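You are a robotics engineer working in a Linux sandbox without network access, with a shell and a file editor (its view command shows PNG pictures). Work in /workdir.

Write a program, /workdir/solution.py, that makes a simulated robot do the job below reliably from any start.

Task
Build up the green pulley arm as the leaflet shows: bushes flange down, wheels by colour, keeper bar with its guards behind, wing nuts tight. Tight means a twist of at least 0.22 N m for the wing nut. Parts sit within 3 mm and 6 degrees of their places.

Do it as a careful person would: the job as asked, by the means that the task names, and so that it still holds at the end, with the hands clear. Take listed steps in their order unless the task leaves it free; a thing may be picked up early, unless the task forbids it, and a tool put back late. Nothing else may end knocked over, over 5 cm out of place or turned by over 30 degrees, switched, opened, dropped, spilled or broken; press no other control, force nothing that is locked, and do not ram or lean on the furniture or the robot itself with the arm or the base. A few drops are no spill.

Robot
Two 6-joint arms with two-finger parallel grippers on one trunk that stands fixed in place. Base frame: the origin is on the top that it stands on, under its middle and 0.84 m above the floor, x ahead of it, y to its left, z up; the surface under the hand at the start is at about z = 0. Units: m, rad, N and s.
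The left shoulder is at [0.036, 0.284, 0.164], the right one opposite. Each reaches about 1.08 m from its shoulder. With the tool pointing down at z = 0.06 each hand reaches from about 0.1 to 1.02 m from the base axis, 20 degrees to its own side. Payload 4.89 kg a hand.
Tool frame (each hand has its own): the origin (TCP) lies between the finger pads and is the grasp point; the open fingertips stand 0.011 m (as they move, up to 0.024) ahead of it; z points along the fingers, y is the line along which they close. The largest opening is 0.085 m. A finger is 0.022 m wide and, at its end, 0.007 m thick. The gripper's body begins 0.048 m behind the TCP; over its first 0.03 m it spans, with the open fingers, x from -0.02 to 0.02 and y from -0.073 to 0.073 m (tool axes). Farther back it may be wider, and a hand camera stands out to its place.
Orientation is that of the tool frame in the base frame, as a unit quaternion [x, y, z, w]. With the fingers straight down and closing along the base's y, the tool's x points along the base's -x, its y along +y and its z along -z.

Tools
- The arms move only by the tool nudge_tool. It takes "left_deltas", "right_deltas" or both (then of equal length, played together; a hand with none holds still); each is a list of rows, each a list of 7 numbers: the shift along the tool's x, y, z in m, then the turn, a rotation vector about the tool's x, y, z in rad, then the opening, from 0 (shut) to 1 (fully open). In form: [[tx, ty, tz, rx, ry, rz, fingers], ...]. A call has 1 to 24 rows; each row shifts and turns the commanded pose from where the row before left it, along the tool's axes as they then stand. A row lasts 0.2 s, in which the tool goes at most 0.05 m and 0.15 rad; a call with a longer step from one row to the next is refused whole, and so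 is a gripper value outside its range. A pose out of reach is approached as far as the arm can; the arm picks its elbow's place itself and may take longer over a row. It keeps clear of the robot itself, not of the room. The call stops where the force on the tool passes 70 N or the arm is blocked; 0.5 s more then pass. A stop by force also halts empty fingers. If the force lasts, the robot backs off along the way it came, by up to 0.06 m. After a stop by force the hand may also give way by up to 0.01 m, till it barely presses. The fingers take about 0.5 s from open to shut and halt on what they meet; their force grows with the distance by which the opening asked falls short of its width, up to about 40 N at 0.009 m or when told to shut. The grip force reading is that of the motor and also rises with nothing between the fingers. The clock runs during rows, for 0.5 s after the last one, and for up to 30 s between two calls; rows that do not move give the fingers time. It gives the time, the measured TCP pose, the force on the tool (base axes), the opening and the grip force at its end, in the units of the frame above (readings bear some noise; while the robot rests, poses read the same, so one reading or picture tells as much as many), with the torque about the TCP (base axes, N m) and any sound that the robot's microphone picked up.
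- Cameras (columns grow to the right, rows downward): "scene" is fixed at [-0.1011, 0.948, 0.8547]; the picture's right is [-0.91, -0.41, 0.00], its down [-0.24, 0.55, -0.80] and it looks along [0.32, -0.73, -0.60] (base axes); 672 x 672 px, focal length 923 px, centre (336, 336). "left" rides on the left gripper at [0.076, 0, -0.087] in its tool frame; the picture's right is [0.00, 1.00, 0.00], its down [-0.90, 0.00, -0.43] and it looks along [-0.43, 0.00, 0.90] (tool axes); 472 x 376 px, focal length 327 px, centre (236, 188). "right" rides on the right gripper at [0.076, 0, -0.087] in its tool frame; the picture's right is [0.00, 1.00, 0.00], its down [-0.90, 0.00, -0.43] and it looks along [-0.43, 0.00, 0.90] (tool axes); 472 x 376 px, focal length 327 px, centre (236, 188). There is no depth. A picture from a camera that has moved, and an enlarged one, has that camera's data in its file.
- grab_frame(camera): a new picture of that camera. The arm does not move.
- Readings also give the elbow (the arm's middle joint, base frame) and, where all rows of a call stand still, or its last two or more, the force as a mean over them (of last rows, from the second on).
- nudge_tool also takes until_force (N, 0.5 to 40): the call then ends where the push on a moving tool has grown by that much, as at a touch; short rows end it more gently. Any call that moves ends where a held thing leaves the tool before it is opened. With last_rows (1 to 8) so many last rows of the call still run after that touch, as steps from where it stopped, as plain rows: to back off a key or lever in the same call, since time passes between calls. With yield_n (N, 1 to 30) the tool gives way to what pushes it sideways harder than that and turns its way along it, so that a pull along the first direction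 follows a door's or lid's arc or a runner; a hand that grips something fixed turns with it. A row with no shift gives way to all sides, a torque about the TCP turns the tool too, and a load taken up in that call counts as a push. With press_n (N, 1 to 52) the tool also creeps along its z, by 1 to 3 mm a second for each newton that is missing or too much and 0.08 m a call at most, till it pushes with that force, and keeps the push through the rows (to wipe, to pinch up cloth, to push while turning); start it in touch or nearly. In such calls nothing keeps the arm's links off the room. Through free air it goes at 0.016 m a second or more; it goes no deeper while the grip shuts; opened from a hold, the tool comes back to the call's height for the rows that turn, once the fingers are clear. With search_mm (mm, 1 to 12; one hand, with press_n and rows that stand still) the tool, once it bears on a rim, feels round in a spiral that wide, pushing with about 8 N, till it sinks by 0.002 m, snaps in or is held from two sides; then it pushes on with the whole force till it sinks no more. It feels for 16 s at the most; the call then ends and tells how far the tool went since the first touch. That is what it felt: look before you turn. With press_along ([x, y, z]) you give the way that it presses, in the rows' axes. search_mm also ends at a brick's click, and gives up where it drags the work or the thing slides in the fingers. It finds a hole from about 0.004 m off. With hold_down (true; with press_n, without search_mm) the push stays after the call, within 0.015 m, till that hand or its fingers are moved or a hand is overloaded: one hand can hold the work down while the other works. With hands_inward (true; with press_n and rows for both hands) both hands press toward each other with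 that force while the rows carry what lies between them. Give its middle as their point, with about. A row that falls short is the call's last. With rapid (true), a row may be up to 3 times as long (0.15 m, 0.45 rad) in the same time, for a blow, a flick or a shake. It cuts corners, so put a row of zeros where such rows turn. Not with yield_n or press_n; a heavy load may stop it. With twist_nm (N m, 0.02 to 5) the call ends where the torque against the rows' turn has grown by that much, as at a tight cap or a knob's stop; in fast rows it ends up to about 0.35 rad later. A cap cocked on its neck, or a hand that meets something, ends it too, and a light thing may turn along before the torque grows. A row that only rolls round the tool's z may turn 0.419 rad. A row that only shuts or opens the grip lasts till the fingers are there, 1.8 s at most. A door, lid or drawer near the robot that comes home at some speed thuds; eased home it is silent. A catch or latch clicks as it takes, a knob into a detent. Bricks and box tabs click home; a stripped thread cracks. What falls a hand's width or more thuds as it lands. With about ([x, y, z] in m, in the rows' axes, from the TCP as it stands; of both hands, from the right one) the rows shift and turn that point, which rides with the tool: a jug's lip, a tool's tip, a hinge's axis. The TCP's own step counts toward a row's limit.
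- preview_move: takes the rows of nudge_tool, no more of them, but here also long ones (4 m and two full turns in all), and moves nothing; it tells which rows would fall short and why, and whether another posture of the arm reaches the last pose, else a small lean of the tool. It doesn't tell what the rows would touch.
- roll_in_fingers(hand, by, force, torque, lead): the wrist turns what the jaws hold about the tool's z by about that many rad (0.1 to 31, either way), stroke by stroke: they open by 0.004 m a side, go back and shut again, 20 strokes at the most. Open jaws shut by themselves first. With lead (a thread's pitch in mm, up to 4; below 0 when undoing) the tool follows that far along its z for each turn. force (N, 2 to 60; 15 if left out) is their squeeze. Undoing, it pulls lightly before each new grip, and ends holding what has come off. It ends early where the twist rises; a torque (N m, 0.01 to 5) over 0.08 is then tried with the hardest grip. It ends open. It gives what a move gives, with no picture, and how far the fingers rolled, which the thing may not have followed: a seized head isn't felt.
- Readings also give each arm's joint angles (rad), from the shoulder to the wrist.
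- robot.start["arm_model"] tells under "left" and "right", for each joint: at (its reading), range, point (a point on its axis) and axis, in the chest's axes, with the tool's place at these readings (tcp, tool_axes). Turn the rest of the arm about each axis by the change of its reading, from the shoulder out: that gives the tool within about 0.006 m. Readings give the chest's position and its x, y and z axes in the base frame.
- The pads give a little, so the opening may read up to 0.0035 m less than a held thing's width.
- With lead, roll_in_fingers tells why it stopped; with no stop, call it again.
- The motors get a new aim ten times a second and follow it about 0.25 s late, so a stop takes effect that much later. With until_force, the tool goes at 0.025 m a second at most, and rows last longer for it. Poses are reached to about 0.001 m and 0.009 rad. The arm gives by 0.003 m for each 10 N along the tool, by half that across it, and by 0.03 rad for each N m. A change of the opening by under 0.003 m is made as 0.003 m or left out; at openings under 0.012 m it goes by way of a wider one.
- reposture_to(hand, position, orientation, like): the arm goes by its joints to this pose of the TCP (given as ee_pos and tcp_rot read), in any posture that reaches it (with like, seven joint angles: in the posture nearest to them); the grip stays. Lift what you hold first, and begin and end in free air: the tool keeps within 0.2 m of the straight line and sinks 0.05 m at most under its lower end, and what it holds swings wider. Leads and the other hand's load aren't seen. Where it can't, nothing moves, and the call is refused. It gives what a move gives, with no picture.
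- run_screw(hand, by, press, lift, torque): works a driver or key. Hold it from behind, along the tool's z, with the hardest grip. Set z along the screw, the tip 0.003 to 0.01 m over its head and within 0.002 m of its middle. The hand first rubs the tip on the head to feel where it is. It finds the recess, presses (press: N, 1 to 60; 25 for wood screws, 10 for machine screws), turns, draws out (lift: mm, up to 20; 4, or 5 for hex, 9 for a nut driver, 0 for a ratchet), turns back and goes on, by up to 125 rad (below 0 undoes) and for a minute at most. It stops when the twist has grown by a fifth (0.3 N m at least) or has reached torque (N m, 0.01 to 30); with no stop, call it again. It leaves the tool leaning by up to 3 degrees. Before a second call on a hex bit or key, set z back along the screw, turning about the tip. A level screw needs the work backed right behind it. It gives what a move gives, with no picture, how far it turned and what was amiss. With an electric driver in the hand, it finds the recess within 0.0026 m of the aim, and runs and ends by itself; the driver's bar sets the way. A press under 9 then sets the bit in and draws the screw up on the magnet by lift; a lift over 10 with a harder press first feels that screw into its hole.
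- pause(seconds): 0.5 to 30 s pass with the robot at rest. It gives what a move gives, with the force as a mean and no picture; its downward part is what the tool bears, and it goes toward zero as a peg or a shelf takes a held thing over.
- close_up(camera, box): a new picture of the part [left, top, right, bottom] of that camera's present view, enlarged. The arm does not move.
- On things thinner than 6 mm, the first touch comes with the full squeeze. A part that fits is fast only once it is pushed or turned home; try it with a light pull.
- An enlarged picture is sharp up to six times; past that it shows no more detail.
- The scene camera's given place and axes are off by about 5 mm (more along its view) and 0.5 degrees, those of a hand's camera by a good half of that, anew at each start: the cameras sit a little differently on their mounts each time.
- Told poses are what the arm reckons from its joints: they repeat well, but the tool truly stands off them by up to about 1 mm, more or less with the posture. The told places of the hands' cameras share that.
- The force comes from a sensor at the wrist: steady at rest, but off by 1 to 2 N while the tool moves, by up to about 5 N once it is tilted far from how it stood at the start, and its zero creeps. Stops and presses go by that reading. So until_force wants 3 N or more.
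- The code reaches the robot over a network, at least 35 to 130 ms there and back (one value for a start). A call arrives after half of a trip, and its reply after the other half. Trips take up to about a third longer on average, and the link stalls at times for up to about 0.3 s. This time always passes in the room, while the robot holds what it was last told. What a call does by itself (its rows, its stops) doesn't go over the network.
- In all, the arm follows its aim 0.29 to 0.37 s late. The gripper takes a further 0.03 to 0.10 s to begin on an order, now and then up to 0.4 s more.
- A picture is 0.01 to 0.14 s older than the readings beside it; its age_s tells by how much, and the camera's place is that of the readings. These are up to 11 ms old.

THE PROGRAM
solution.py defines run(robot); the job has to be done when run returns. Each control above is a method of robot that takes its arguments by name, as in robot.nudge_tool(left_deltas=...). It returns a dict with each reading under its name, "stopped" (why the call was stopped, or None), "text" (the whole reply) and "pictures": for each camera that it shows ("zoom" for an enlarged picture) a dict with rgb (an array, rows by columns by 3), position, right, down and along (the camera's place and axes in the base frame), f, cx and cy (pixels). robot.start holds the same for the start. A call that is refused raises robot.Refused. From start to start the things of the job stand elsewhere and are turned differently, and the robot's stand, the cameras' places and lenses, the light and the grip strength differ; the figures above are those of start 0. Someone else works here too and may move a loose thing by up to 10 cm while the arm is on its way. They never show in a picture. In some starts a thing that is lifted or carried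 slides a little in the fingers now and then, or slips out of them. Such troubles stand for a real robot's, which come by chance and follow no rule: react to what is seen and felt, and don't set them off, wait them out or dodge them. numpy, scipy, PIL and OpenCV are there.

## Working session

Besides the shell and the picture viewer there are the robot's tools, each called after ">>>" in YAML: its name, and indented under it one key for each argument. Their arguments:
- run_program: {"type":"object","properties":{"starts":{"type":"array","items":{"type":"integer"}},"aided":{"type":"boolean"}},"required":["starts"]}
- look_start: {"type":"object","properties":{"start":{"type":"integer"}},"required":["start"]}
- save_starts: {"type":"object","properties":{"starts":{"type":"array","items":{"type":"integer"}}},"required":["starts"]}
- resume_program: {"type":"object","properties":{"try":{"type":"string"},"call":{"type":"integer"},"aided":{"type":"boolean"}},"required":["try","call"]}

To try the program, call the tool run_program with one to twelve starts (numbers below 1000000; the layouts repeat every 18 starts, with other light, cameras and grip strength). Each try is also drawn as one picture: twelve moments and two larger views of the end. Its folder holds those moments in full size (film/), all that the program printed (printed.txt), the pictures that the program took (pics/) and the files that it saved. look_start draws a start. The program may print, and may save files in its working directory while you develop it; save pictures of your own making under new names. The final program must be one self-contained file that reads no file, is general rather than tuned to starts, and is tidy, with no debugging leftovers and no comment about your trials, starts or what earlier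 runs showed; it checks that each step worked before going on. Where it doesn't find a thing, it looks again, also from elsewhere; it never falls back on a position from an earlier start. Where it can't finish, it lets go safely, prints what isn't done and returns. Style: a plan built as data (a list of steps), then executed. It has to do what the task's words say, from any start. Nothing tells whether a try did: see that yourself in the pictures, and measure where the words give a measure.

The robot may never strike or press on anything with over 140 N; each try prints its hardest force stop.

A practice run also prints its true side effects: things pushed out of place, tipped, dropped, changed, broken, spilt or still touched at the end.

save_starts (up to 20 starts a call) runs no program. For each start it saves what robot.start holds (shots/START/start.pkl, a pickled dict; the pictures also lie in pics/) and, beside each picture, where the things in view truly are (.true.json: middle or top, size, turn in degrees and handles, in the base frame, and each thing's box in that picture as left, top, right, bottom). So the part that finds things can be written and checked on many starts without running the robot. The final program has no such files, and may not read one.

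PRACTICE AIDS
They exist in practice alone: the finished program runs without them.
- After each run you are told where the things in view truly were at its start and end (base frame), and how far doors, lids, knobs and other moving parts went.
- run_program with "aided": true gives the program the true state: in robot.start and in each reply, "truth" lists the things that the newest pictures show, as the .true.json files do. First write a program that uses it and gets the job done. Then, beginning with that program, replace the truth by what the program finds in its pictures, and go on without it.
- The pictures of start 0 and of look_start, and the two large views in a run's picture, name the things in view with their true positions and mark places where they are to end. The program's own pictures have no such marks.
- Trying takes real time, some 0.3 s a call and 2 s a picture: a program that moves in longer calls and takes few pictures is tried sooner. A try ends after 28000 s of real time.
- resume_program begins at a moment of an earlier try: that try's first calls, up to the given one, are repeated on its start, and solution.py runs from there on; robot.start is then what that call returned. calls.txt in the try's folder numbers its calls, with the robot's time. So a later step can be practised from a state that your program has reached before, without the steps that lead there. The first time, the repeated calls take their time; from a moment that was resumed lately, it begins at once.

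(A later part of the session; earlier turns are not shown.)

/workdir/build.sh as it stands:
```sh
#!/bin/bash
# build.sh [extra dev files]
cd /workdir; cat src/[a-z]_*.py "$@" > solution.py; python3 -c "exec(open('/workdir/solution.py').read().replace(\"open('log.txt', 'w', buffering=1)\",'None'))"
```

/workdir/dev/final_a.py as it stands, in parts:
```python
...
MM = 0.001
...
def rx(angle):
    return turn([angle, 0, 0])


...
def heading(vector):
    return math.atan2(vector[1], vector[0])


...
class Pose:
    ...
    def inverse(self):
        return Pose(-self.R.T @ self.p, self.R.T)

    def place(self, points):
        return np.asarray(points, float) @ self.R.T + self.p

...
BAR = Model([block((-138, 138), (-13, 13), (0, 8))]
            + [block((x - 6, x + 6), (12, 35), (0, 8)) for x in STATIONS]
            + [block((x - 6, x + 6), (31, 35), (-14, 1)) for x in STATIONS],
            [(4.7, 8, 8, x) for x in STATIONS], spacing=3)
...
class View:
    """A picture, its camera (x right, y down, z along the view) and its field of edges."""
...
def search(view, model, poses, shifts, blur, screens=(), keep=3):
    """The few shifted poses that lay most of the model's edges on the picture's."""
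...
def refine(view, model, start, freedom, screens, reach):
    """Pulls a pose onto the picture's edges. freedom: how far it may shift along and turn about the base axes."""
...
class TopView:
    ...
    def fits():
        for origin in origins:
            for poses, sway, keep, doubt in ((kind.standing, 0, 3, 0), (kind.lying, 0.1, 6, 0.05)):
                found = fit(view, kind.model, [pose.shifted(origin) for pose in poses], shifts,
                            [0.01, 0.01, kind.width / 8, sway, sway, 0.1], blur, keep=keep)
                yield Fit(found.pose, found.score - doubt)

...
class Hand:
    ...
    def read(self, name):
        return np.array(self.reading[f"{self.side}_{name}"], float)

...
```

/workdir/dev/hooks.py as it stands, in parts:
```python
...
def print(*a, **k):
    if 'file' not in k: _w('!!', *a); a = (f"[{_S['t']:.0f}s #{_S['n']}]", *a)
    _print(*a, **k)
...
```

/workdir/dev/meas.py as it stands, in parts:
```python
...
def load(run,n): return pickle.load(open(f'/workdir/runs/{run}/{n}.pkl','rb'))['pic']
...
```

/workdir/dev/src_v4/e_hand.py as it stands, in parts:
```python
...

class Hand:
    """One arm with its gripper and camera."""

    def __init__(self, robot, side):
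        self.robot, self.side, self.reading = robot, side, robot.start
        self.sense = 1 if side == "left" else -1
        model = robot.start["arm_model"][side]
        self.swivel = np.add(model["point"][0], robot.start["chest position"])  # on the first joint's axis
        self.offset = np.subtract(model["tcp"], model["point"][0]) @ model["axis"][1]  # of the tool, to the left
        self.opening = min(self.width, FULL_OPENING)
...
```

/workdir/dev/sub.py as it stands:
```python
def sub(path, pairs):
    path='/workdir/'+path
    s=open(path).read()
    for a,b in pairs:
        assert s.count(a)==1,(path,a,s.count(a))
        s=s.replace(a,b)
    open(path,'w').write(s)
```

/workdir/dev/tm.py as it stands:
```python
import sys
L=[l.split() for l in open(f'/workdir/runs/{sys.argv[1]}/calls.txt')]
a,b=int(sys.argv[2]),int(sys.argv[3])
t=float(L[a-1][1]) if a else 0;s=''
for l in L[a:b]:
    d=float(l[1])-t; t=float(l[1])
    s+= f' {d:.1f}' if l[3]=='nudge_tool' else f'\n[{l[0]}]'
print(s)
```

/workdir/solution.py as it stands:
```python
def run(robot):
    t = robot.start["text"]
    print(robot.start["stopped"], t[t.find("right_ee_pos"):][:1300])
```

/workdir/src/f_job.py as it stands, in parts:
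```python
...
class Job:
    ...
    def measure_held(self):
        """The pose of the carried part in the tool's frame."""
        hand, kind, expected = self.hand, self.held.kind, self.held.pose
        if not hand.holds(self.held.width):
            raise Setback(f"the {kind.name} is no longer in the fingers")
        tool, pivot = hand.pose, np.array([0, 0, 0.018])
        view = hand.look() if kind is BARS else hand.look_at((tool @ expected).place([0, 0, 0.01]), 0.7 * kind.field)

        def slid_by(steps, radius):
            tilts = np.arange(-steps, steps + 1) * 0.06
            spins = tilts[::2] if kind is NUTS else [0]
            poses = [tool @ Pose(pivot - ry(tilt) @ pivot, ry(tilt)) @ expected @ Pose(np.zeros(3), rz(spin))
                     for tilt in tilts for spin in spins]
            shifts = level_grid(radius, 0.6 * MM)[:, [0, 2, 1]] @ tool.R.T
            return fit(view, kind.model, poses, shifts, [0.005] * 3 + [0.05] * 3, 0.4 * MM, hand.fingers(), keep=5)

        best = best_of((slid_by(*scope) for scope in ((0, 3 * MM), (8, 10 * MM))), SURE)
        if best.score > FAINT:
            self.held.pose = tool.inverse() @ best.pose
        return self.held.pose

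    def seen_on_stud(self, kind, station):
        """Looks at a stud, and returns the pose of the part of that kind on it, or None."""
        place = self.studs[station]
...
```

```bash
cd /workdir && ./build.sh && python3 - <<'EOF'
import glob,re,pickle,numpy as np
from scipy.spatial.transform import Rotation
np.set_printoptions(precision=1,suppress=True,linewidth=200)
first=True
for run in sorted(glob.glob('runs/03[35]_*')+glob.glob('runs/028_*')):
    F=pickle.load(open(run+'/fits.pkl','rb')); T=pickle.load(open(run+'/truth.pkl','rb'))
    fb=[f for f in F if f[1]=='BAR' and f[7].startswith('measure_held')]
    if not fb: continue
    n=fb[-1][0]; f=max([g for g in fb if g[0]==n],key=lambda g:g[4])
    tr=T[n]
    if first: print([t for t in tr if 'keeper' in str(t)][0]); first=False
    L=open(run+'/log.txt').read().split('\n')
    i=[k for k,l in enumerate(L) if f'#{n} ' in l and 'HELD' in l][0]
    fe=[re.search(r'F \[.*?\]',l).group(0) for l in L[i:i+14] if 'feel/slide_on' in l]
    pp=[np.array(list(map(float,re.search(r'p \[(.*?)\]',l).group(1).split()))) for l in L[i:i+14] if 'feel/slide_on' in l or 'move/align' in l]
    b=[t for t in tr if 'keeper' in str(t.get('name'))][0]
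    est=f[2]+f[3]@np.array([0,0.011,-0.003])
    print(run[5:],round(f[4],2),L[i].split('HELD')[1],'err',(est-np.array(b['middle']))*1000,'slid',(pp[-1]-pp[-3])[:2],fe)
EOF
```

```text
{'name': 'black keeper bar', 'centre': [0.277, 0.016, 0.101], 'size': [0.276, 0.048, 0.022], 'yaw': -90.0, 'tilt': 1, 'foot_top_z': [0.088, 0.113]}Traceback (most recent call last):
  File "<stdin>", line 18, in <module>
KeyError: 'middle'
```

```bash
cd /workdir && cat > dev/barerr.py <<'EOF'
import glob,re,pickle,sys,numpy as np
np.set_printoptions(precision=1,suppress=True,linewidth=200)
for run in sorted(sum((glob.glob(f'/workdir/runs/{a}_*') for a in sys.argv[1:]),[])):
    F=pickle.load(open(run+'/fits.pkl','rb')); T=pickle.load(open(run+'/truth.pkl','rb'))
    fb=[f for f in F if f[1]=='BAR' and f[7].startswith('measure_held')]
    if not fb: continue
    n=fb[-1][0]; f=max([g for g in fb if g[0]==n],key=lambda g:g[4])
    tr=T[n]
    L=open(run+'/log.txt').read().split('\n')
    i=[k for k,l in enumerate(L) if f'#{n} ' in l and 'HELD' in l][0]
    fe=[re.search(r'F \[.*?\]',l).group(0) for l in L[i:i+14] if 'feel/slide_on' in l]
    pp=[np.array(list(map(float,re.search(r'p \[(.*?)\]',l).group(1).split()))) for l in L[i:i+14] if 'feel/slide_on' in l or 'move/align' in l]
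    b=[t for t in tr if 'keeper' in str(t.get('name'))][0]
    est=f[2]+f[3]@np.array([0,0.011,-0.003])
    print(run.split('/')[-1],round(f[4],2),L[i].split('HELD')[1],'tilt',b.get('tilt'),'err',(est-np.array(b['centre']))*1000,'slid',(pp[-1]-pp[-3])[:2],*fe)
EOF
python3 dev/barerr.py 028 033 035
```

```text
028_start20 0.75  [ 1.1 -0.5 22.2] [-0.1  2.2] tilt 1 err [-1.  -1.1 -2. ] slid [-1.1 -0.1] F [-0.5, 0.5, 1.9] F [-0.3, 0.3, 0.8]
028_start22 0.73  [ 0.7 -0.8 23.1] [0.2 1.4] tilt 1 err [-0.7 -0.6 -1. ] slid [-0.9  0.5] F [-0.3, -0.3, -1.0] F [-0.3, -0.5, -0.3]
028_start25 0.75  [ 0.6 -0.5 22.6] [0.3 1.7] tilt 0 err [-0.5  0.8 -1.2] slid [0.7 0. ] F [-2.3, 0.6, -0.7] F [-0.3, 0.8, 0.8]
028_start26 0.72  [ 0.   0.2 23.1] [0.3 2.1] tilt 0 err [-0.6 -0.8 -2.6] slid [0.  0.6] F [0.3, 0.2, 0.0] F [-0.9, -0.3, 9.0]
028_start27 0.65  [ 0.2  0.6 22.3] [0.1 3. ] tilt 0 err [ 0.1  0.7 -1.1] slid [0. 0.] F [0.2, 0.0, -0.9] F [0.5, 0.3, 0.3]
028_start30 0.75  [ 0.1  0.1 23.1] [0.3 2.2] tilt 1 err [ 0.1  0.2 -1.4] slid [0.5 0.5] F [-0.2, -0.4, 0.6] F [-0.4, 0.6, 1.7]
028_start31 0.69  [ 0.4 -0.1 23.6] [-0.7 -0.7] tilt 0 err [ 0.2 -0.1 -1.7] slid [-0.5 -0.1] F [0.3, 0.2, 0.3] F [0.2, 0.4, 0.7]
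028_start32 0.74  [ 0.7 -0.7 23.3] [0.1 1.7] tilt 0 err [-0.4 -0.5 -0.9] slid [0.2 0.3] F [-1.4, 0.6, -0.8] F [-0.3, 0.8, 0.4]
028_start33 0.74  [ 0.6  0.3 28.3] [0.1 2.3] tilt 0 err [ 0.1  0.  -2.3] slid [0.7 0.1] F [-0.3, 0.3, -0.9] F [-0.4, 0.2, 1.7]
028_start37 0.72  [-0.2  0.1 23.3] [0.4 1.8] tilt 0 err [-0.8 -0.4 -1.9] slid [0.5 0.1] F [0.2, 0.2, -0.3] F [0.4, 0.2, -0.1]
028_start89 0.72  [ 0.6 -0.3 23.2] [-0.2 -0.6] tilt 0 err [-0.3 -1.  -1.7] slid [-0.1  0.3] F [-0.6, 0.0, 0.3] F [-0.8, -2.0, 7.4]
028_start91 0.75  [ 0.7 -0.2 23.6] [0.4 1.7] tilt 0 err [-0.4 -0.1 -2.4] slid [0.1 0.5] F [-0.5, -0.2, -0.6] F [-0.5, 0.0, -0.4]
033_start2 0.73  [ 0.2  0.3 23.1] [0.1 1.9] tilt 0 err [ 1.2  0.8 -1.1] slid [0.3 0.8] F [-1.8, -0.2, -0.5] F [-0.8, -0.8, 0.2]
033_start22 0.69  [ 0.  -0.9 23.3] [-0.   1.8] tilt 0 err [-1.  -0.3 -0.9] slid [-0.5  0.4] F [-0.4, -0.6, -0.6] F [-1.0, -0.6, 0.8]
033_start25 0.73  [-0.5 -0.2 23.1] [-0.1  1.1] tilt 0 err [ 0.3  0.5 -1. ] slid [0.1 0.1] F [-0.3, -0.1, -0.7] F [-0.7, 0.5, 0.0]
033_start26 0.75  [-0.  -0.3 22.7] [0.3 2.1] tilt 1 err [-0.8 -0.8 -3. ] slid [ 0.8 -0.3] F [0.6, 0.2, -0.3] F [-1.0, -0.9, 5.2]
033_start27 0.67  [ 0.3  0.7 23.7] [-2.4  2.8] tilt 2 err [ 0.5  0.3 -1.4] slid [-0.7 -0.5] F [0.1, 0.4, -1.3] F [-0.4, -1.1, 1.3]
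033_start30 0.76  [ 0.3  0.2 23.1] [0.3 2.1] tilt 0 err [ 0.8  0.  -1.5] slid [0.1 0.7] F [-1.4, -0.4, 0.1] F [-0.2, 0.9, 1.9]
033_start32 0.73  [ 1.5 -0.8 22.5] [-0.1  1.8] tilt 0 err [-0.4 -0.6 -1.2] slid [0.2 0.2] F [-0.7, -0.2, -0.9] F [-1.3, -1.2, 6.3]
033_start37 0.75  [-0.1  0.3 22.1] [0.3 2.2] tilt 0 err [ 0.1 -0.5 -1.9] slid [0.5 0.6] F [-0.2, 0.5, -0.1] F [-0.2, 0.8, 1.9]
033_start49 0.73  [ 0.2  0.6 24.5] [0.5 2.2] tilt 1 err [ 0.9 -0.5 -2.1] slid [0.  0.3] F [-0.2, -0.2, 0.8] F [-1.2, -0.1, 2.0]
033_start51 0.74  [ 0.6  0.8 23.8] [-0.2  2.1] tilt 0 err [ 0.4  0.  -2. ] slid [-0.4  0.4] F [-0.7, -0.3, 0.6] F [-0.1, -0.1, 1.2]
035_start103 0.77  [ 0.4  0.9 23.4] [0.3 1.7] tilt 0 err [ 0.4  0.4 -1.7] slid [ 0.2 -0.2] F [-0.1, 0.0, -1.0] F [0.1, -0.2, 1.3]
035_start104 0.77  [ 0.6 -0.5 23.5] [0.1 1.9] tilt 0 err [-0.8 -0.7 -0.8] slid [0.9 0.2] F [0.3, -0.6, -0.5] F [0.1, -0.6, 0.4]
035_start105 0.77  [-0.4  0.5 23. ] [0.1 1.9] tilt 0 err [ 0.8  0.5 -1.4] slid [ 0.3 -0.6] F [0.2, 1.1, -0.1] F [0.1, 1.4, 1.7]
```

```bash
cd /workdir && python3 - <<'EOF'
import glob,re,numpy as np,collections
np.set_printoptions(precision=2,suppress=True,linewidth=200)
D=collections.defaultdict(list)
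for run in sorted(glob.glob('runs/03[35]_*')+glob.glob('runs/028_*')):
    step=''
    for l in open(run+'/log.txt'):
        if '== STEP' in l: step=l.split('STEP')[1]
        if 'HELD' in l:
            v=[float(x) for x in re.findall(r'-?\d+\.\d*',l.split('HELD')[1])]
            D[[k for k in ('bush','wheel','bar','nut') if k in step][0]].append(v)
for k,v in D.items():
    v=np.array(v); print(k,len(v),'median',np.median(v,0),'sd',v.std(0),'max|tilt y|',np.abs(v[:,4]).max())
EOF
grep -c "does not go over\|does not take" runs/03[35]_*/log.txt runs/028_*/log.txt | grep -v ":0"; for r in runs/03[35]_* runs/028_*; do echo -n "$(grep -c HELD $r/log.txt) "; done
```

```text
bush 101 median [-0.5  0.  31.5  0.   0.2] sd [0.57 0.61 0.99 0.97 0.67] max|tilt y| 1.2
wheel 100 median [ 0.15  0.05 22.2  -0.4  -0.1 ] sd [0.52 0.39 1.17 0.23 0.24] max|tilt y| 0.7
bar 26 median [ 0.35  0.1  23.1   0.1   1.9 ] sd [0.64 0.54 1.27 0.66 0.8 ] max|tilt y| 3.0
nut 100 median [ 0.4   0.   26.3  -0.85 -0.1 ] sd [0.62 0.45 0.57 0.67 0.32] max|tilt y| 1.6
13 13 13 13 14 13 13 13 13 13 13 13 13 14 13 13 13 13 12 13 13 14 13 13 13 
```

```bash
cd /workdir && cat dev/show.py | head -30; cat > /tmp/t.py <<'EOF'
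exec(open('/workdir/dev/final_a.py').read())
import glob,pickle,json,re
from PIL import Image
np.set_printoptions(precision=2,suppress=True,linewidth=200)
for run in sorted(glob.glob('/workdir/runs/03[35]_*')):
    F=pickle.load(open(run+'/fits.pkl','rb'))
    fb=[f for f in F if f[1]=='BAR' and f[7].startswith('measure_held')]
    n=fb[-1][0]; f=max([g for g in fb if g[0]==n],key=lambda g:g[4])
    files=sorted(glob.glob(run+'/pics/*_right.png'))
    pose=Pose(f[2],f[3]); best=None
    for fn in files:
        j=json.load(open(fn[:-4]+'.json'))
        k=int(fn.split('/')[-1][:3])
        if abs(k-n-2)<=0: best=(fn,j)
    fn,j=best
    j['rgb']=np.array(Image.open(fn).convert('RGB'))
    v=View(j,f[5])
    a=refine(v,BAR,pose,[0.005]*3+[0.05]*3,f[6],1.2*MM)
    roll=math.asin(pose.R[2,1]); sq=pose@Pose(np.array([0,0,.008]),rx(-roll))@Pose(np.array([0,0,-.008]),np.eye(3))
    b=refine(v,BAR,sq,[0.005]*3+[0.05,0,0.05],f[6],1.2*MM)
    print(run[-8:],round(f[4],2),round(a.score,2),round(b.score,2),'roll',round(math.degrees(roll),1),'constr-post',(b.pose.p-sq.p)*1000,'constr-free',(b.pose.p-pose.p)*1000, round(math.degrees(heading(b.pose.R[:,0])-heading(pose.R[:,0])),2))
EOF
python3 /tmp/t.py
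```

```text
exec(open('/workdir/dev/t.py').read())
# show.py cols run:n,n,n run:n ...
ims=[]
for a in sys.argv[2:]:
    run,ns=a.split(':'); run=os.path.basename(glob.glob(f'/workdir/runs/{run.split("_")[0]}_start{run.split("_")[1]}')[0]); F=fits(run)
    for n in map(int,ns.split(',')):
        fs=[f for f in F if f[0]==n]
        if not fs: ims.append(draw(View(pic(run,n),I0),[],f'{run} #{n}')); continue
        f=max(fs,key=lambda f:f[4])
        ims.append(draw(View(pic(run,n),f[5]),[(globals()[f[1]],Pose(f[2],f[3]))],f'{run} #{n} {f[7]} {f[4]:.2f}',screens=f[6]))
sheet(ims,int(sys.argv[1]))Traceback (most recent call last):
  File "/tmp/t.py", line 15, in <module>
    fn,j=best
    ^^^^
TypeError: cannot unpack non-iterable NoneType object
```

```bash
cd /workdir && cat dev/t.py | head -30; cat > /tmp/t.py <<'EOF'
exec(open('/workdir/dev/t.py').read())
np.set_printoptions(precision=2,suppress=True,linewidth=200)
for run in sorted(glob.glob('/workdir/runs/03[35]_*')):
    run=os.path.basename(run); F=fits(run)
    fb=[f for f in F if f[1]=='BAR' and f[7].startswith('measure_held')]
    n=fb[-1][0]; f=max([g for g in fb if g[0]==n],key=lambda g:g[4])
    pose=Pose(f[2],f[3])
    v=View(pic(run,n),f[5])
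    a=refine(v,BAR,pose,[0.005]*3+[0.05]*3,f[6],1.2*MM)
    roll=math.asin(pose.R[2,1]); sq=pose@Pose(np.array([0,0,.008]),rx(-roll))@Pose(np.array([0,0,-.008]),np.eye(3))
    b=refine(v,BAR,sq,[0.005]*3+[0.05,0,0.05],f[6],1.2*MM)
    print(run[-8:],round(f[4],2),round(a.score,2),round(b.score,2),'roll',round(math.degrees(roll),1),'constr-post',(b.pose.p-sq.p)*1000,'constr-free',(b.pose.p-pose.p)*1000, round(math.degrees(heading(b.pose.R[:,0])-heading(pose.R[:,0])),2))
EOF
python3 /tmp/t.py
```

```text
import sys, pickle, glob, time
for _f in sorted(glob.glob('/workdir/src/[a-z]_*.py')): exec(compile(open(_f).read(), _f, 'exec'))
from PIL import Image, ImageDraw
np.set_printoptions(suppress=True, linewidth=200, precision=3)
I0 = np.zeros(7)
CAL = pickle.load(open('/workdir/dev/cal.pkl','rb'))
S12 = [0,2,4,5,7,8,11,12,13,14,15,16]
def L(run, n): return pickle.load(open(f'/workdir/runs/{run}/{n}.pkl', 'rb'))
def tru(d, name): return [t for t in d['truth'] if name in t['name']]
def draw(view, items=(), text='', k=1, screens=()):
    im = Image.fromarray(view.rgb.astype(np.uint8)); im = im.resize((im.width*k, im.height*k), Image.BICUBIC); D = ImageDraw.Draw(im)
    for model, pose in items:
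        for u, v in view.project(model.edges(pose, view.camera.p, screens)[0]) * k:
            D.rectangle([u-.5, v-.5, u+.5, v+.5], fill=(255, 0, 255))
    D.text((3, 3), text, fill=(0, 255, 255), stroke_width=1, stroke_fill=(0,0,0)); return im
def sheet(ims, cols, name='a', scale=1):
    ims = [im.resize((int(im.width*scale), int(im.height*scale)), Image.LANCZOS) if scale != 1 else im for im in ims]
    w, h = max(i.width for i in ims), max(i.height for i in ims)
    W = Image.new('RGB', (w*cols, h*((len(ims)+cols-1)//cols)))
    for i, im in enumerate(ims): W.paste(im, (i%cols*w, i//cols*h))
    W.save(f'/workdir/view/{name}.png')
import json, os
def pic(run, n):
    calls=[l.split() for l in open(f'/workdir/runs/{run}/calls.txt')]
    ks=[int(c[0]) for c in calls if c[-1] in('grab_frame','close_up')]
    fs=[f for f in sorted(glob.glob(f'/workdir/runs/{run}/pics/*.png'),key=lambda f:int(os.path.basename(f).split('_')[0])) if not os.path.basename(f).startswith('000')]
    f=fs[ks.index(n)]
    j=json.load(open(f[:-4]+'.json')); j['rgb']=np.array(Image.open(f).convert('RGB')); return j
def fits(run): return pickle.load(open(f'/workdir/runs/{run}/fits.pkl','rb'))
3_start2 0.73 0.73 0.73 roll -1.9 constr-post [-0.07 -0.22 -0.42] constr-free [ 0.2  -0.22 -0.43] 0.0
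_start22 0.69 0.69 0.7 roll -1.8 constr-post [-0.06 -0.26 -0.41] constr-free [ 0.2  -0.26 -0.41] 0.01
_start25 0.73 0.71 0.71 roll -1.0 constr-post [-0.04 -0.06 -0.17] constr-free [ 0.1  -0.06 -0.17] 0.0
_start26 0.75 0.74 0.74 roll -2.0 constr-post [-0.08 -0.09 -0.26] constr-free [ 0.2  -0.09 -0.27] 0.0
_start27 0.67 0.67 0.62 roll -2.6 constr-post [-0.05  0.05 -0.22] constr-free [ 0.31  0.04 -0.23] 0.01
_start30 0.76 0.77 0.74 roll -2.2 constr-post [-0.07 -0.42 -0.34] constr-free [ 0.24 -0.42 -0.35] 0.01
_start32 0.73 0.72 0.75 roll -1.7 constr-post [-0.06 -0.19 -0.31] constr-free [ 0.17 -0.19 -0.32] -0.0
_start37 0.75 0.74 0.75 roll -2.0 constr-post [-0.08 -0.36 -0.43] constr-free [ 0.21 -0.36 -0.44] -0.0
_start49 0.73 0.72 0.74 roll -2.0 constr-post [-0.06 -0.25 -0.45] constr-free [ 0.21 -0.25 -0.45] 0.01
_start51 0.74 0.73 0.75 roll -2.0 constr-post [-0.07 -0.29 -0.44] constr-free [ 0.21 -0.29 -0.45] -0.0
start103 0.77 0.76 0.77 roll -1.5 constr-post [-0.05 -0.13 -0.28] constr-free [ 0.16 -0.13 -0.28] 0.02
start104 0.77 0.76 0.75 roll -2.1 constr-post [-0.07 -0.28 -0.45] constr-free [ 0.23 -0.28 -0.46] 0.0
start105 0.77 0.78 0.79 roll -2.0 constr-post [-0.06 -0.12 -0.31] constr-free [ 0.23 -0.12 -0.31] 0.02
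```

```bash
cd /workdir && python3 dev/tm.py 034_start103 225 300; python3 dev/tm.py 034_start104 585 690
```

```text
 1.1 1.2 1.2 3.3 1.6 2.3 1.6 1.6 1.2 1.3
[236] 2.9
[238] 1.1 3.0 1.3
[242] 1.9 1.2 3.2 1.0 1.8 1.2 1.2 2.0 1.4
[252] 1.2 1.4
[255]
[256] 3.1
[258]
[259]
[260] 3.6
[262] 2.4 1.4 1.0 2.6 1.2 4.4 1.8 2.2 2.2 5.0 1.0 1.6 0.9 2.4 1.4 4.5 1.2 1.6 1.1 3.0
[283]
[284]
[285] 3.1
[287] 1.9 3.0 1.3
[291] 1.9 1.2 3.8 1.9 1.1 1.2 2.2
[299]
[300]
 1.1 1.1 1.2 1.1 1.1 0.9 2.1
[593] 2.4
[595] 4.8 1.3 1.0 2.5 1.1 4.3 1.1 1.9 1.9 1.5 1.1 1.9 0.9 2.3 1.3 1.1 1.1 2.3
[614]
[615] 2.7
[617]
[618]
[619] 4.8
[621] 6.6 1.5 0.9 2.7 1.1 4.3 1.1 2.1 1.9 4.9 1.0 2.1 0.9 2.3 1.3 5.5 1.1 1.7 1.1 3.3
[642] 4.6 3.5 1.1 3.4 1.7 5.1 1.5 1.1 1.7
[652] 4.7 3.5 1.1 3.2 1.8 5.0 1.8 1.1 1.9
[662] 11.5 2.7 1.3
[666] 1.6 1.1 3.5 1.2 1.1 1.1 2.3
[674]
[675] 5.6 1.7 1.9 1.2 1.1 1.1 1.1 1.1 1.7 5.5 1.5 2.1 1.5 1.1 2.3
```

```bash
cd /workdir && cat > /tmp/t.py <<'EOF'
exec(open('/workdir/dev/t.py').read())
ims=[draw(View(pic(r,n),I0),[],f'{r} #{n}') for r,ns in (('034_start103',(238,242,252,262)),('034_start104',(595,621,642,652,662,666))) for n in ns]
sheet(ims,4,scale=0.7)
EOF
python3 /tmp/t.py
```

```text
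(no output)
```

View /workdir/view/a.png

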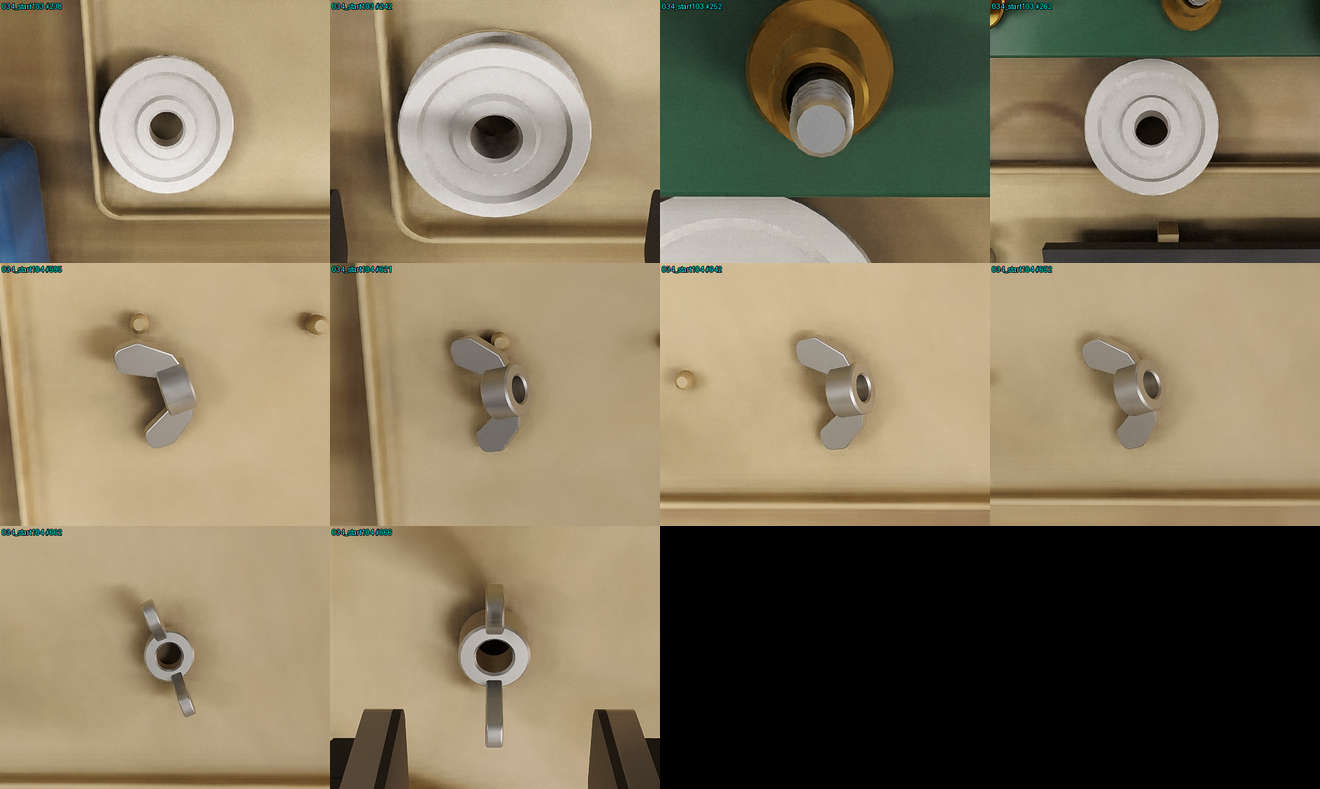

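```bash
cd /workdir && cat > /tmp/e.py <<'EOF'
exec(open('/workdir/dev/sub.py').read())
sub('src/f_job.py',[
('''            self.held.pose = tool.inverse() @ best.pose
        return self.held.pose
''','''            self.held.pose = tool.inverse() @ best.pose
        if kind is BARS:  # its roll hardly shows in a picture, but its flat sides lie square on the pads
            self.held.pose = squared(self.held.pose, kind.press_face)
        return self.held.pose
'''),
])
sub('src/e_hand.py',[
('''class Hand:
''','''def squared(held, height):
    """A part's pose in the tool's frame, rolled about the point at that height until it is parallel to the pads."""
    R = rx(math.atan(held.R[1, 2] / held.R[2, 2])) @ held.R
    return Pose(held.place(UP * height) - R @ UP * height, R)


class Hand:
'''),
])
EOF
python3 /tmp/e.py && ./build.sh && python3 dev/unused.py && python3 - <<'EOF'
exec(open('/workdir/solution.py').read())
p=Pose(np.array([0,0,.023]), rx(0.035)@ry(0.02)@DOWN); q=squared(p,0.008); print(q.p*1000,q.R[:,2], p.place(UP*.008)-q.place(UP*.008))
EOF
./build.sh dev/hooks.py
```

```text
def run
long [] lines 1458
[]
[ 0.          0.27988685 23.00489852] [-1.99986667e-02 -7.36926293e-18 -9.99800007e-01] [0. 0. 0.]
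```

>>> run_program:
  starts: [112,113,114,115,116,123]
  aided: true

```text
start 112: the program ran to its end; ended at 1191 s after 737 calls; force stops 0; side effects: none; picture: runs/044_start112/film.png
truly, at the start (base frame, m): green pulley arm middle [0.232, 0.055, 0.043], turned -90.0 degrees; brass bush middle [0.348, 0.29, 0.015], turned -90.0 degrees; red pulley wheel middle [0.43, -0.091, 0.012], turned -90.0 degrees; brass bush middle [0.348, 0.24, 0.015], turned -90.0 degrees; yellow pulley wheel middle [0.43, 0.283, 0.012], turned -90.0 degrees; brass bush middle [0.433, 0.14, 0.015], turned -90.0 degrees; white pulley wheel middle [0.43, -0.173, 0.012], turned -90.0 degrees; brass bush middle [0.433, 0.085, 0.015], turned -90.0 degrees; blue pulley wheel middle [0.43, 0.201, 0.012], turned -90.0 degrees; black keeper bar middle [0.356, 0.055, 0.018], turned -90.0 degrees; wing nut middle [0.433, 0.025, 0.015], turned 180.0 degrees; wing nut middle [0.433, -0.033, 0.015], turned 180.0 degrees; wing nut middle [0.348, -0.123, 0.015], turned 180.0 degrees; wing nut middle [0.331, -0.167, 0.012], turned 126.0 degrees; spray bottle trigger middle [0.65, 0.233, 0.225], turned to -0.0 degrees (shut 0.0, open 20.0); lid middle [0.628, -0.301, 0.18], turned 105.0 degrees
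truly, at the end (base frame, m): green pulley arm middle [0.231, 0.056, 0.043], turned -90.0 degrees; red pulley wheel middle [0.231, 0.143, 0.035], turned -120.0 degrees; yellow pulley wheel middle [0.231, 0.063, 0.035], turned -121.0 degrees; brass bush middle [0.231, 0.143, 0.035], turned -148.0 degrees; white pulley wheel middle [0.232, -0.017, 0.035], turned -54.0 degrees; brass bush middle [0.231, 0.063, 0.035], turned -120.0 degrees; blue pulley wheel middle [0.231, -0.097, 0.035], turned -93.0 degrees; black keeper bar middle [0.242, 0.023, 0.043], turned -90.0 degrees; wing nut middle [0.231, 0.143, 0.064], turned -131.0 degrees; wing nut middle [0.23, -0.097, 0.064], turned -128.0 degrees; wing nut middle [0.231, 0.063, 0.064], turned -114.0 degrees; wing nut middle [0.231, -0.017, 0.064], turned -149.0 degrees; pulley arm leaflet middle [0.605, -0.028, 0.133], turned -90.0 degrees; lid middle [0.628, -0.301, 0.18], turned 105.0 degrees; long beige tray middle [0.388, 0.055, 0.011], turned -90.0 degrees; bag sealer arm middle [0.48, -0.408, 0.159], turned to -0.0 degrees (shut 0.0, open 24.0)
truly, parts that move: spray bottle trigger turns from 0 (shut) to 20 (open) degrees: -0 at the start, -0 to -0 on the way, -0 at the end; bag sealer arm turns from 0 (shut) to 24 (open) degrees: -0 at the start, -0 to -0 on the way, -0 at the end
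[65s #52] fit the bush on stud 1: the bush is no longer in the fingers
[75s #62] fit the bush on stud 1: the bush is no longer where it was
[684s #465] The wing nut on stud 1 took a twist of 0.45 N m.
[821s #541] The wing nut on stud 2 took a twist of 0.47 N m.
[1050s #655] The wing nut on stud 3 took a twist of 0.47 N m.
[1184s #732] The wing nut on stud 4 took a twist of 0.41 N m.
[1191s #737] The pulley arm is built up.
time 1190.6 cpu 45

start 113: the program ran to its end; ended at 1086 s after 686 calls; force stops 0; side effects: none; picture: runs/044_start113/film.png
truly, at the start (base frame, m): green pulley arm middle [0.232, 0.006, 0.043], turned -90.0 degrees; brass bush middle [0.348, 0.24, 0.015], turned -90.0 degrees; red pulley wheel middle [0.43, -0.141, 0.012], turned -90.0 degrees; brass bush middle [0.348, 0.19, 0.015], turned -90.0 degrees; yellow pulley wheel middle [0.43, 0.233, 0.012], turned -90.0 degrees; brass bush middle [0.433, 0.09, 0.015], turned -90.0 degrees; white pulley wheel middle [0.43, -0.223, 0.012], turned -90.0 degrees; brass bush middle [0.433, 0.035, 0.015], turned -90.0 degrees; blue pulley wheel middle [0.43, 0.151, 0.012], turned -90.0 degrees; black keeper bar middle [0.356, 0.005, 0.018], turned -90.0 degrees; wing nut middle [0.433, -0.025, 0.015], turned -180.0 degrees; wing nut middle [0.433, -0.083, 0.015], turned -180.0 degrees; wing nut middle [0.348, -0.173, 0.015], turned -180.0 degrees; wing nut middle [0.348, -0.231, 0.015], turned -180.0 degrees; spray bottle trigger middle [0.65, 0.184, 0.225], turned to -0.0 degrees (shut 0.0, open 20.0); lid middle [0.596, -0.343, 0.18], turned 97.0 degrees
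truly, at the end (base frame, m): green pulley arm middle [0.231, -0.015, 0.043], turned -91.0 degrees; red pulley wheel middle [0.232, 0.072, 0.035], turned -121.0 degrees; yellow pulley wheel middle [0.231, -0.008, 0.035], turned -121.0 degrees; brass bush middle [0.23, -0.088, 0.035], turned -149.0 degrees; white pulley wheel middle [0.23, -0.087, 0.035], turned -60.0 degrees; brass bush middle [0.231, -0.008, 0.035], turned -121.0 degrees; blue pulley wheel middle [0.229, -0.168, 0.035], turned -91.0 degrees; black keeper bar middle [0.242, -0.047, 0.043], turned -91.0 degrees; wing nut middle [0.232, 0.072, 0.064], turned -119.0 degrees; wing nut middle [0.229, -0.168, 0.064], turned -146.0 degrees; wing nut middle [0.231, -0.008, 0.064], turned -119.0 degrees; wing nut middle [0.23, -0.088, 0.064], turned -104.0 degrees; long beige tray middle [0.388, 0.005, 0.011], turned -90.0 degrees; pulley arm leaflet middle [0.605, -0.078, 0.133], turned -90.0 degrees; lid middle [0.596, -0.343, 0.18], turned 97.0 degrees; bag sealer arm middle [0.48, -0.457, 0.159], turned to -0.0 degrees (shut 0.0, open 24.0)
truly, parts that move: spray bottle trigger turns from 0 (shut) to 20 (open) degrees: -0 at the start, -0 to -0 on the way, -0 at the end; bag sealer arm turns from 0 (shut) to 24 (open) degrees: -0 at the start, -0 to -0 on the way, -0 at the end
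[632s #438] The wing nut on stud 1 took a twist of 0.49 N m.
[766s #514] The wing nut on stud 2 took a twist of 0.40 N m.
[946s #607] The wing nut on stud 3 took a twist of 0.39 N m.
[1080s #681] The wing nut on stud 4 took a twist of 0.54 N m.
[1086s #686] The pulley arm is built up.
time 1086.2 cpu 29

start 114: the program ran to its end; ended at 1057 s after 671 calls; force stops 0; side effects: none; picture: runs/044_start114/film.png
truly, at the start (base frame, m): green pulley arm middle [0.232, 0.006, 0.043], turned -90.0 degrees; brass bush middle [0.348, 0.24, 0.015], turned -90.0 degrees; red pulley wheel middle [0.43, -0.141, 0.012], turned -90.0 degrees; brass bush middle [0.348, 0.19, 0.015], turned -90.0 degrees; yellow pulley wheel middle [0.43, 0.233, 0.012], turned -90.0 degrees; brass bush middle [0.433, 0.09, 0.015], turned -90.0 degrees; white pulley wheel middle [0.416, -0.222, 0.012], turned -168.0 degrees; brass bush middle [0.433, 0.035, 0.015], turned -90.0 degrees; blue pulley wheel middle [0.43, 0.151, 0.012], turned -90.0 degrees; black keeper bar middle [0.356, 0.005, 0.018], turned -90.0 degrees; wing nut middle [0.433, -0.025, 0.015], turned -180.0 degrees; wing nut middle [0.433, -0.083, 0.015], turned -180.0 degrees; wing nut middle [0.348, -0.173, 0.015], turned -180.0 degrees; wing nut middle [0.348, -0.231, 0.015], turned -180.0 degrees; spray bottle trigger middle [0.65, 0.184, 0.225], turned to -0.0 degrees (shut 0.0, open 20.0); lid middle [0.63, -0.343, 0.18], turned 91.0 degrees
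truly, at the end (base frame, m): green pulley arm middle [0.23, 0.005, 0.043], turned -91.0 degrees; red pulley wheel middle [0.231, 0.091, 0.035], turned -120.0 degrees; yellow pulley wheel middle [0.23, 0.013, 0.035], turned -121.0 degrees; white pulley wheel middle [0.229, -0.068, 0.035], turned 146.0 degrees; blue pulley wheel middle [0.228, -0.148, 0.035], turned -45.0 degrees; black keeper bar middle [0.24, -0.027, 0.043], turned -91.0 degrees; wing nut middle [0.231, 0.092, 0.064], turned -116.0 degrees; wing nut middle [0.227, -0.148, 0.064], turned -138.0 degrees; wing nut middle [0.23, 0.012, 0.064], turned -119.0 degrees; wing nut middle [0.229, -0.068, 0.064], turned -125.0 degrees; long beige tray middle [0.388, 0.005, 0.011], turned -90.0 degrees; pulley arm leaflet middle [0.605, -0.078, 0.133], turned -90.0 degrees; lid middle [0.63, -0.343, 0.18], turned 91.0 degrees; bag sealer arm middle [0.48, -0.457, 0.159], turned to -0.0 degrees (shut 0.0, open 24.0); spray bottle trigger middle [0.65, 0.184, 0.225], turned to -0.0 degrees (shut 0.0, open 20.0)
truly, parts that move: spray bottle trigger turns from 0 (shut) to 20 (open) degrees: -0 at the start, -0 to -0 on the way, -0 at the end; stud press lever turns from 0 (shut) to 38 (open) degrees: -0 at the start, -0 to -0 on the way, -0 at the end; bag sealer arm turns from 0 (shut) to 24 (open) degrees: -0 at the start, -0 to -0 on the way, -0 at the end
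[387s #284] fit the wheel on stud 4: the wheel is no longer where it was
[651s #445] The wing nut on stud 1 took a twist of 0.49 N m.
[786s #519] The wing nut on stud 2 took a twist of 0.49 N m.
[918s #592] The wing nut on stud 3 took a twist of 0.58 N m.
[1051s #666] The wing nut on stud 4 took a twist of 0.52 N m.
[1057s #671] The pulley arm is built up.
time 1056.6 cpu 26

start 115: the program ran to its end; ended at 1128 s after 704 calls; force stops 0; side effects: none; picture: runs/044_start115/film.png
truly, at the start (base frame, m): green pulley arm middle [0.232, 0.006, 0.043], turned -90.0 degrees; brass bush middle [0.348, 0.24, 0.015], turned -90.0 degrees; red pulley wheel middle [0.43, -0.141, 0.012], turned -90.0 degrees; brass bush middle [0.348, 0.19, 0.015], turned -90.0 degrees; yellow pulley wheel middle [0.43, 0.233, 0.012], turned -90.0 degrees; brass bush middle [0.433, 0.09, 0.015], turned -90.0 degrees; white pulley wheel middle [0.43, -0.223, 0.012], turned -90.0 degrees; brass bush middle [0.433, 0.035, 0.015], turned -90.0 degrees; blue pulley wheel middle [0.43, 0.151, 0.012], turned -90.0 degrees; black keeper bar middle [0.356, 0.005, 0.018], turned -90.0 degrees; wing nut middle [0.433, -0.025, 0.015], turned -180.0 degrees; wing nut middle [0.433, -0.083, 0.015], turned -180.0 degrees; wing nut middle [0.349, -0.186, 0.012], turned 85.0 degrees; wing nut middle [0.348, -0.231, 0.015], turned -180.0 degrees; lid middle [0.617, -0.343, 0.18], turned 110.0 degrees; lid middle [0.725, -0.371, 0.17], turned 84.0 degrees
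truly, at the end (base frame, m): green pulley arm middle [0.228, 0.004, 0.043], turned -91.0 degrees; red pulley wheel middle [0.229, 0.092, 0.035], turned -121.0 degrees; yellow pulley wheel middle [0.228, 0.012, 0.035], turned -121.0 degrees; brass bush middle [0.227, -0.069, 0.035], turned -84.0 degrees; white pulley wheel middle [0.227, -0.068, 0.035], turned -120.0 degrees; brass bush middle [0.228, 0.011, 0.035], turned -90.0 degrees; blue pulley wheel middle [0.226, -0.148, 0.035], turned -90.0 degrees; black keeper bar middle [0.238, -0.028, 0.043], turned -91.0 degrees; wing nut middle [0.229, 0.092, 0.064], turned -143.0 degrees; wing nut middle [0.228, 0.012, 0.064], turned -126.0 degrees; wing nut middle [0.227, -0.068, 0.064], turned -130.0 degrees; wing nut middle [0.226, -0.148, 0.064], turned -131.0 degrees; long beige tray middle [0.386, 0.006, 0.011], turned -89.0 degrees; pulley arm leaflet middle [0.605, -0.078, 0.133], turned -90.0 degrees; lid middle [0.617, -0.343, 0.18], turned 110.0 degrees; bag sealer arm middle [0.48, -0.457, 0.159], turned to -0.0 degrees (shut 0.0, open 24.0)
truly, parts that move: spray bottle trigger turns from 0 (shut) to 20 (open) degrees: -0 at the start, -0 to -0 on the way, -0 at the end; bag sealer arm turns from 0 (shut) to 24 (open) degrees: -0 at the start, -0 to -0 on the way, -0 at the end
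[634s #444] The wing nut on stud 1 took a twist of 0.54 N m.
[760s #517] The wing nut on stud 2 took a twist of 0.59 N m.
[990s #626] The wing nut on stud 3 took a twist of 0.50 N m.
[1122s #699] The wing nut on stud 4 took a twist of 0.50 N m.
[1128s #704] The pulley arm is built up.
time 1127.8 cpu 57

start 116: the program ran to its end; ended at 1132 s after 703 calls; force stops 0; side effects: none; picture: runs/044_start116/film.png
truly, at the start (base frame, m): green pulley arm middle [0.182, 0.005, 0.043], turned -90.0 degrees; brass bush middle [0.298, 0.24, 0.015], turned -90.0 degrees; red pulley wheel middle [0.38, -0.141, 0.012], turned -90.0 degrees; brass bush middle [0.298, 0.19, 0.015], turned -90.0 degrees; yellow pulley wheel middle [0.38, 0.233, 0.012], turned -90.0 degrees; brass bush middle [0.383, 0.09, 0.015], turned -90.0 degrees; white pulley wheel middle [0.38, -0.223, 0.012], turned -90.0 degrees; brass bush middle [0.383, 0.035, 0.015], turned -90.0 degrees; blue pulley wheel middle [0.38, 0.151, 0.012], turned -90.0 degrees; black keeper bar middle [0.306, 0.005, 0.018], turned -90.0 degrees; wing nut middle [0.383, -0.025, 0.015], turned 180.0 degrees; wing nut middle [0.383, -0.083, 0.015], turned 180.0 degrees; wing nut middle [0.298, -0.173, 0.015], turned 180.0 degrees; wing nut middle [0.309, -0.235, 0.013], turned -126.0 degrees; spray bottle trigger middle [0.6, 0.183, 0.225], turned to -0.0 degrees (shut 0.0, open 20.0); lid middle [0.527, -0.343, 0.18], turned 95.0 degrees
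truly, at the end (base frame, m): green pulley arm middle [0.179, 0.006, 0.043], turned -91.0 degrees; red pulley wheel middle [0.18, 0.094, 0.035], turned -120.0 degrees; yellow pulley wheel middle [0.179, 0.014, 0.035], turned -60.0 degrees; white pulley wheel middle [0.179, -0.066, 0.035], turned -60.0 degrees; blue pulley wheel middle [0.178, -0.147, 0.035], turned -91.0 degrees; black keeper bar middle [0.19, -0.026, 0.043], turned -91.0 degrees; wing nut middle [0.18, 0.094, 0.064], turned -111.0 degrees; wing nut middle [0.178, -0.066, 0.064], turned -122.0 degrees; wing nut middle [0.179, 0.014, 0.064], turned -111.0 degrees; wing nut middle [0.177, -0.146, 0.064], turned -108.0 degrees; pulley arm leaflet middle [0.555, -0.078, 0.133], turned -90.0 degrees; lid middle [0.527, -0.343, 0.18], turned 95.0 degrees; long beige tray middle [0.342, 0.002, 0.011], turned -90.0 degrees; spray bottle trigger middle [0.6, 0.183, 0.225], turned to -0.0 degrees (shut 0.0, open 20.0); hand wash bottle middle [0.527, -0.343, 0.094], turned 95.0 degrees; bag sealer arm middle [0.43, -0.458, 0.159], turned to -0.0 degrees (shut 0.0, open 24.0)
truly, parts that move: spray bottle trigger turns from 0 (shut) to 20 (open) degrees: -0 at the start, -0 to -0 on the way, -0 at the end; stud press lever turns from 0 (shut) to 38 (open) degrees: -0 at the start, -0 to -0 on the way, -0 at the end; bag sealer arm turns from 0 (shut) to 24 (open) degrees: -0 at the start, -0 to -0 on the way, -0 at the end
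[88s #69] fit the bush on stud 2: the bush is no longer where it was
[633s #445] The wing nut on stud 1 took a twist of 0.48 N m.
[768s #521] The wing nut on stud 2 took a twist of 0.44 N m.
[914s #594] The wing nut on stud 3 took a twist of 0.57 N m.
[1126s #698] The wing nut on stud 4 took a twist of 0.54 N m.
[1132s #703] The pulley arm is built up.
time 1132.5 cpu 48

start 123: the program ran to its end; ended at 1105 s after 657 calls; force stops 0; side effects: none; picture: runs/044_start123/film.png
truly, at the start (base frame, m): green pulley arm middle [0.182, 0.005, 0.043], turned -90.0 degrees; brass bush middle [0.298, 0.24, 0.015], turned -90.0 degrees; red pulley wheel middle [0.38, -0.141, 0.012], turned -90.0 degrees; brass bush middle [0.298, 0.19, 0.015], turned -90.0 degrees; yellow pulley wheel middle [0.38, 0.233, 0.012], turned -90.0 degrees; brass bush middle [0.383, 0.09, 0.015], turned -90.0 degrees; white pulley wheel middle [0.38, -0.223, 0.012], turned -90.0 degrees; brass bush middle [0.383, 0.035, 0.015], turned -90.0 degrees; blue pulley wheel middle [0.38, 0.151, 0.012], turned -90.0 degrees; black keeper bar middle [0.306, 0.005, 0.018], turned -90.0 degrees; wing nut middle [0.383, -0.025, 0.015], turned 180.0 degrees; wing nut middle [0.383, -0.083, 0.015], turned 180.0 degrees; wing nut middle [0.298, -0.173, 0.015], turned 180.0 degrees; wing nut middle [0.298, -0.231, 0.015], turned 180.0 degrees; spray bottle trigger middle [0.6, 0.183, 0.225], turned to -0.0 degrees (shut 0.0, open 20.0); lid middle [0.574, -0.351, 0.18], turned 105.0 degrees
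truly, at the end (base frame, m): green pulley arm middle [0.178, 0.006, 0.043], turned -90.0 degrees; red pulley wheel middle [0.178, 0.094, 0.035], turned -126.0 degrees; yellow pulley wheel middle [0.178, 0.014, 0.035], turned -120.0 degrees; white pulley wheel middle [0.177, -0.066, 0.035], turned -60.0 degrees; blue pulley wheel middle [0.177, -0.146, 0.035], turned -90.0 degrees; black keeper bar middle [0.188, -0.027, 0.043], turned -91.0 degrees; wing nut middle [0.178, 0.093, 0.064], turned -82.0 degrees; wing nut middle [0.177, -0.147, 0.064], turned -124.0 degrees; wing nut middle [0.178, 0.013, 0.064], turned -112.0 degrees; wing nut middle [0.177, -0.067, 0.064], turned -149.0 degrees; pulley arm leaflet middle [0.555, -0.078, 0.133], turned -90.0 degrees; long beige tray middle [0.338, 0.005, 0.011], turned -90.0 degrees; lid middle [0.574, -0.351, 0.18], turned 105.0 degrees; spray bottle trigger middle [0.6, 0.183, 0.225], turned to -0.0 degrees (shut 0.0, open 20.0); bag sealer arm middle [0.43, -0.458, 0.159], turned to -0.0 degrees (shut 0.0, open 24.0); hand wash bottle middle [0.574, -0.351, 0.094], turned 105.0 degrees
truly, parts that move: spray bottle trigger turns from 0 (shut) to 20 (open) degrees: -0 at the start, -0 to -0 on the way, -0 at the end; stud press lever turns from 0 (shut) to 38 (open) degrees: -0 at the start, -0 to -0 on the way, -0 at the end; bag sealer arm turns from 0 (shut) to 24 (open) degrees: -0 at the start, -0 to -0 on the way, -0 at the end
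[663s #423] The wing nut on stud 1 took a twist of 0.45 N m.
[804s #497] The wing nut on stud 2 took a twist of 0.47 N m.
[959s #580] The wing nut on stud 3 took a twist of 0.62 N m.
[1098s #652] The wing nut on stud 4 took a twist of 0.76 N m.
[1105s #657] The pulley arm is built up.
time 1105.0 cpu 22
```

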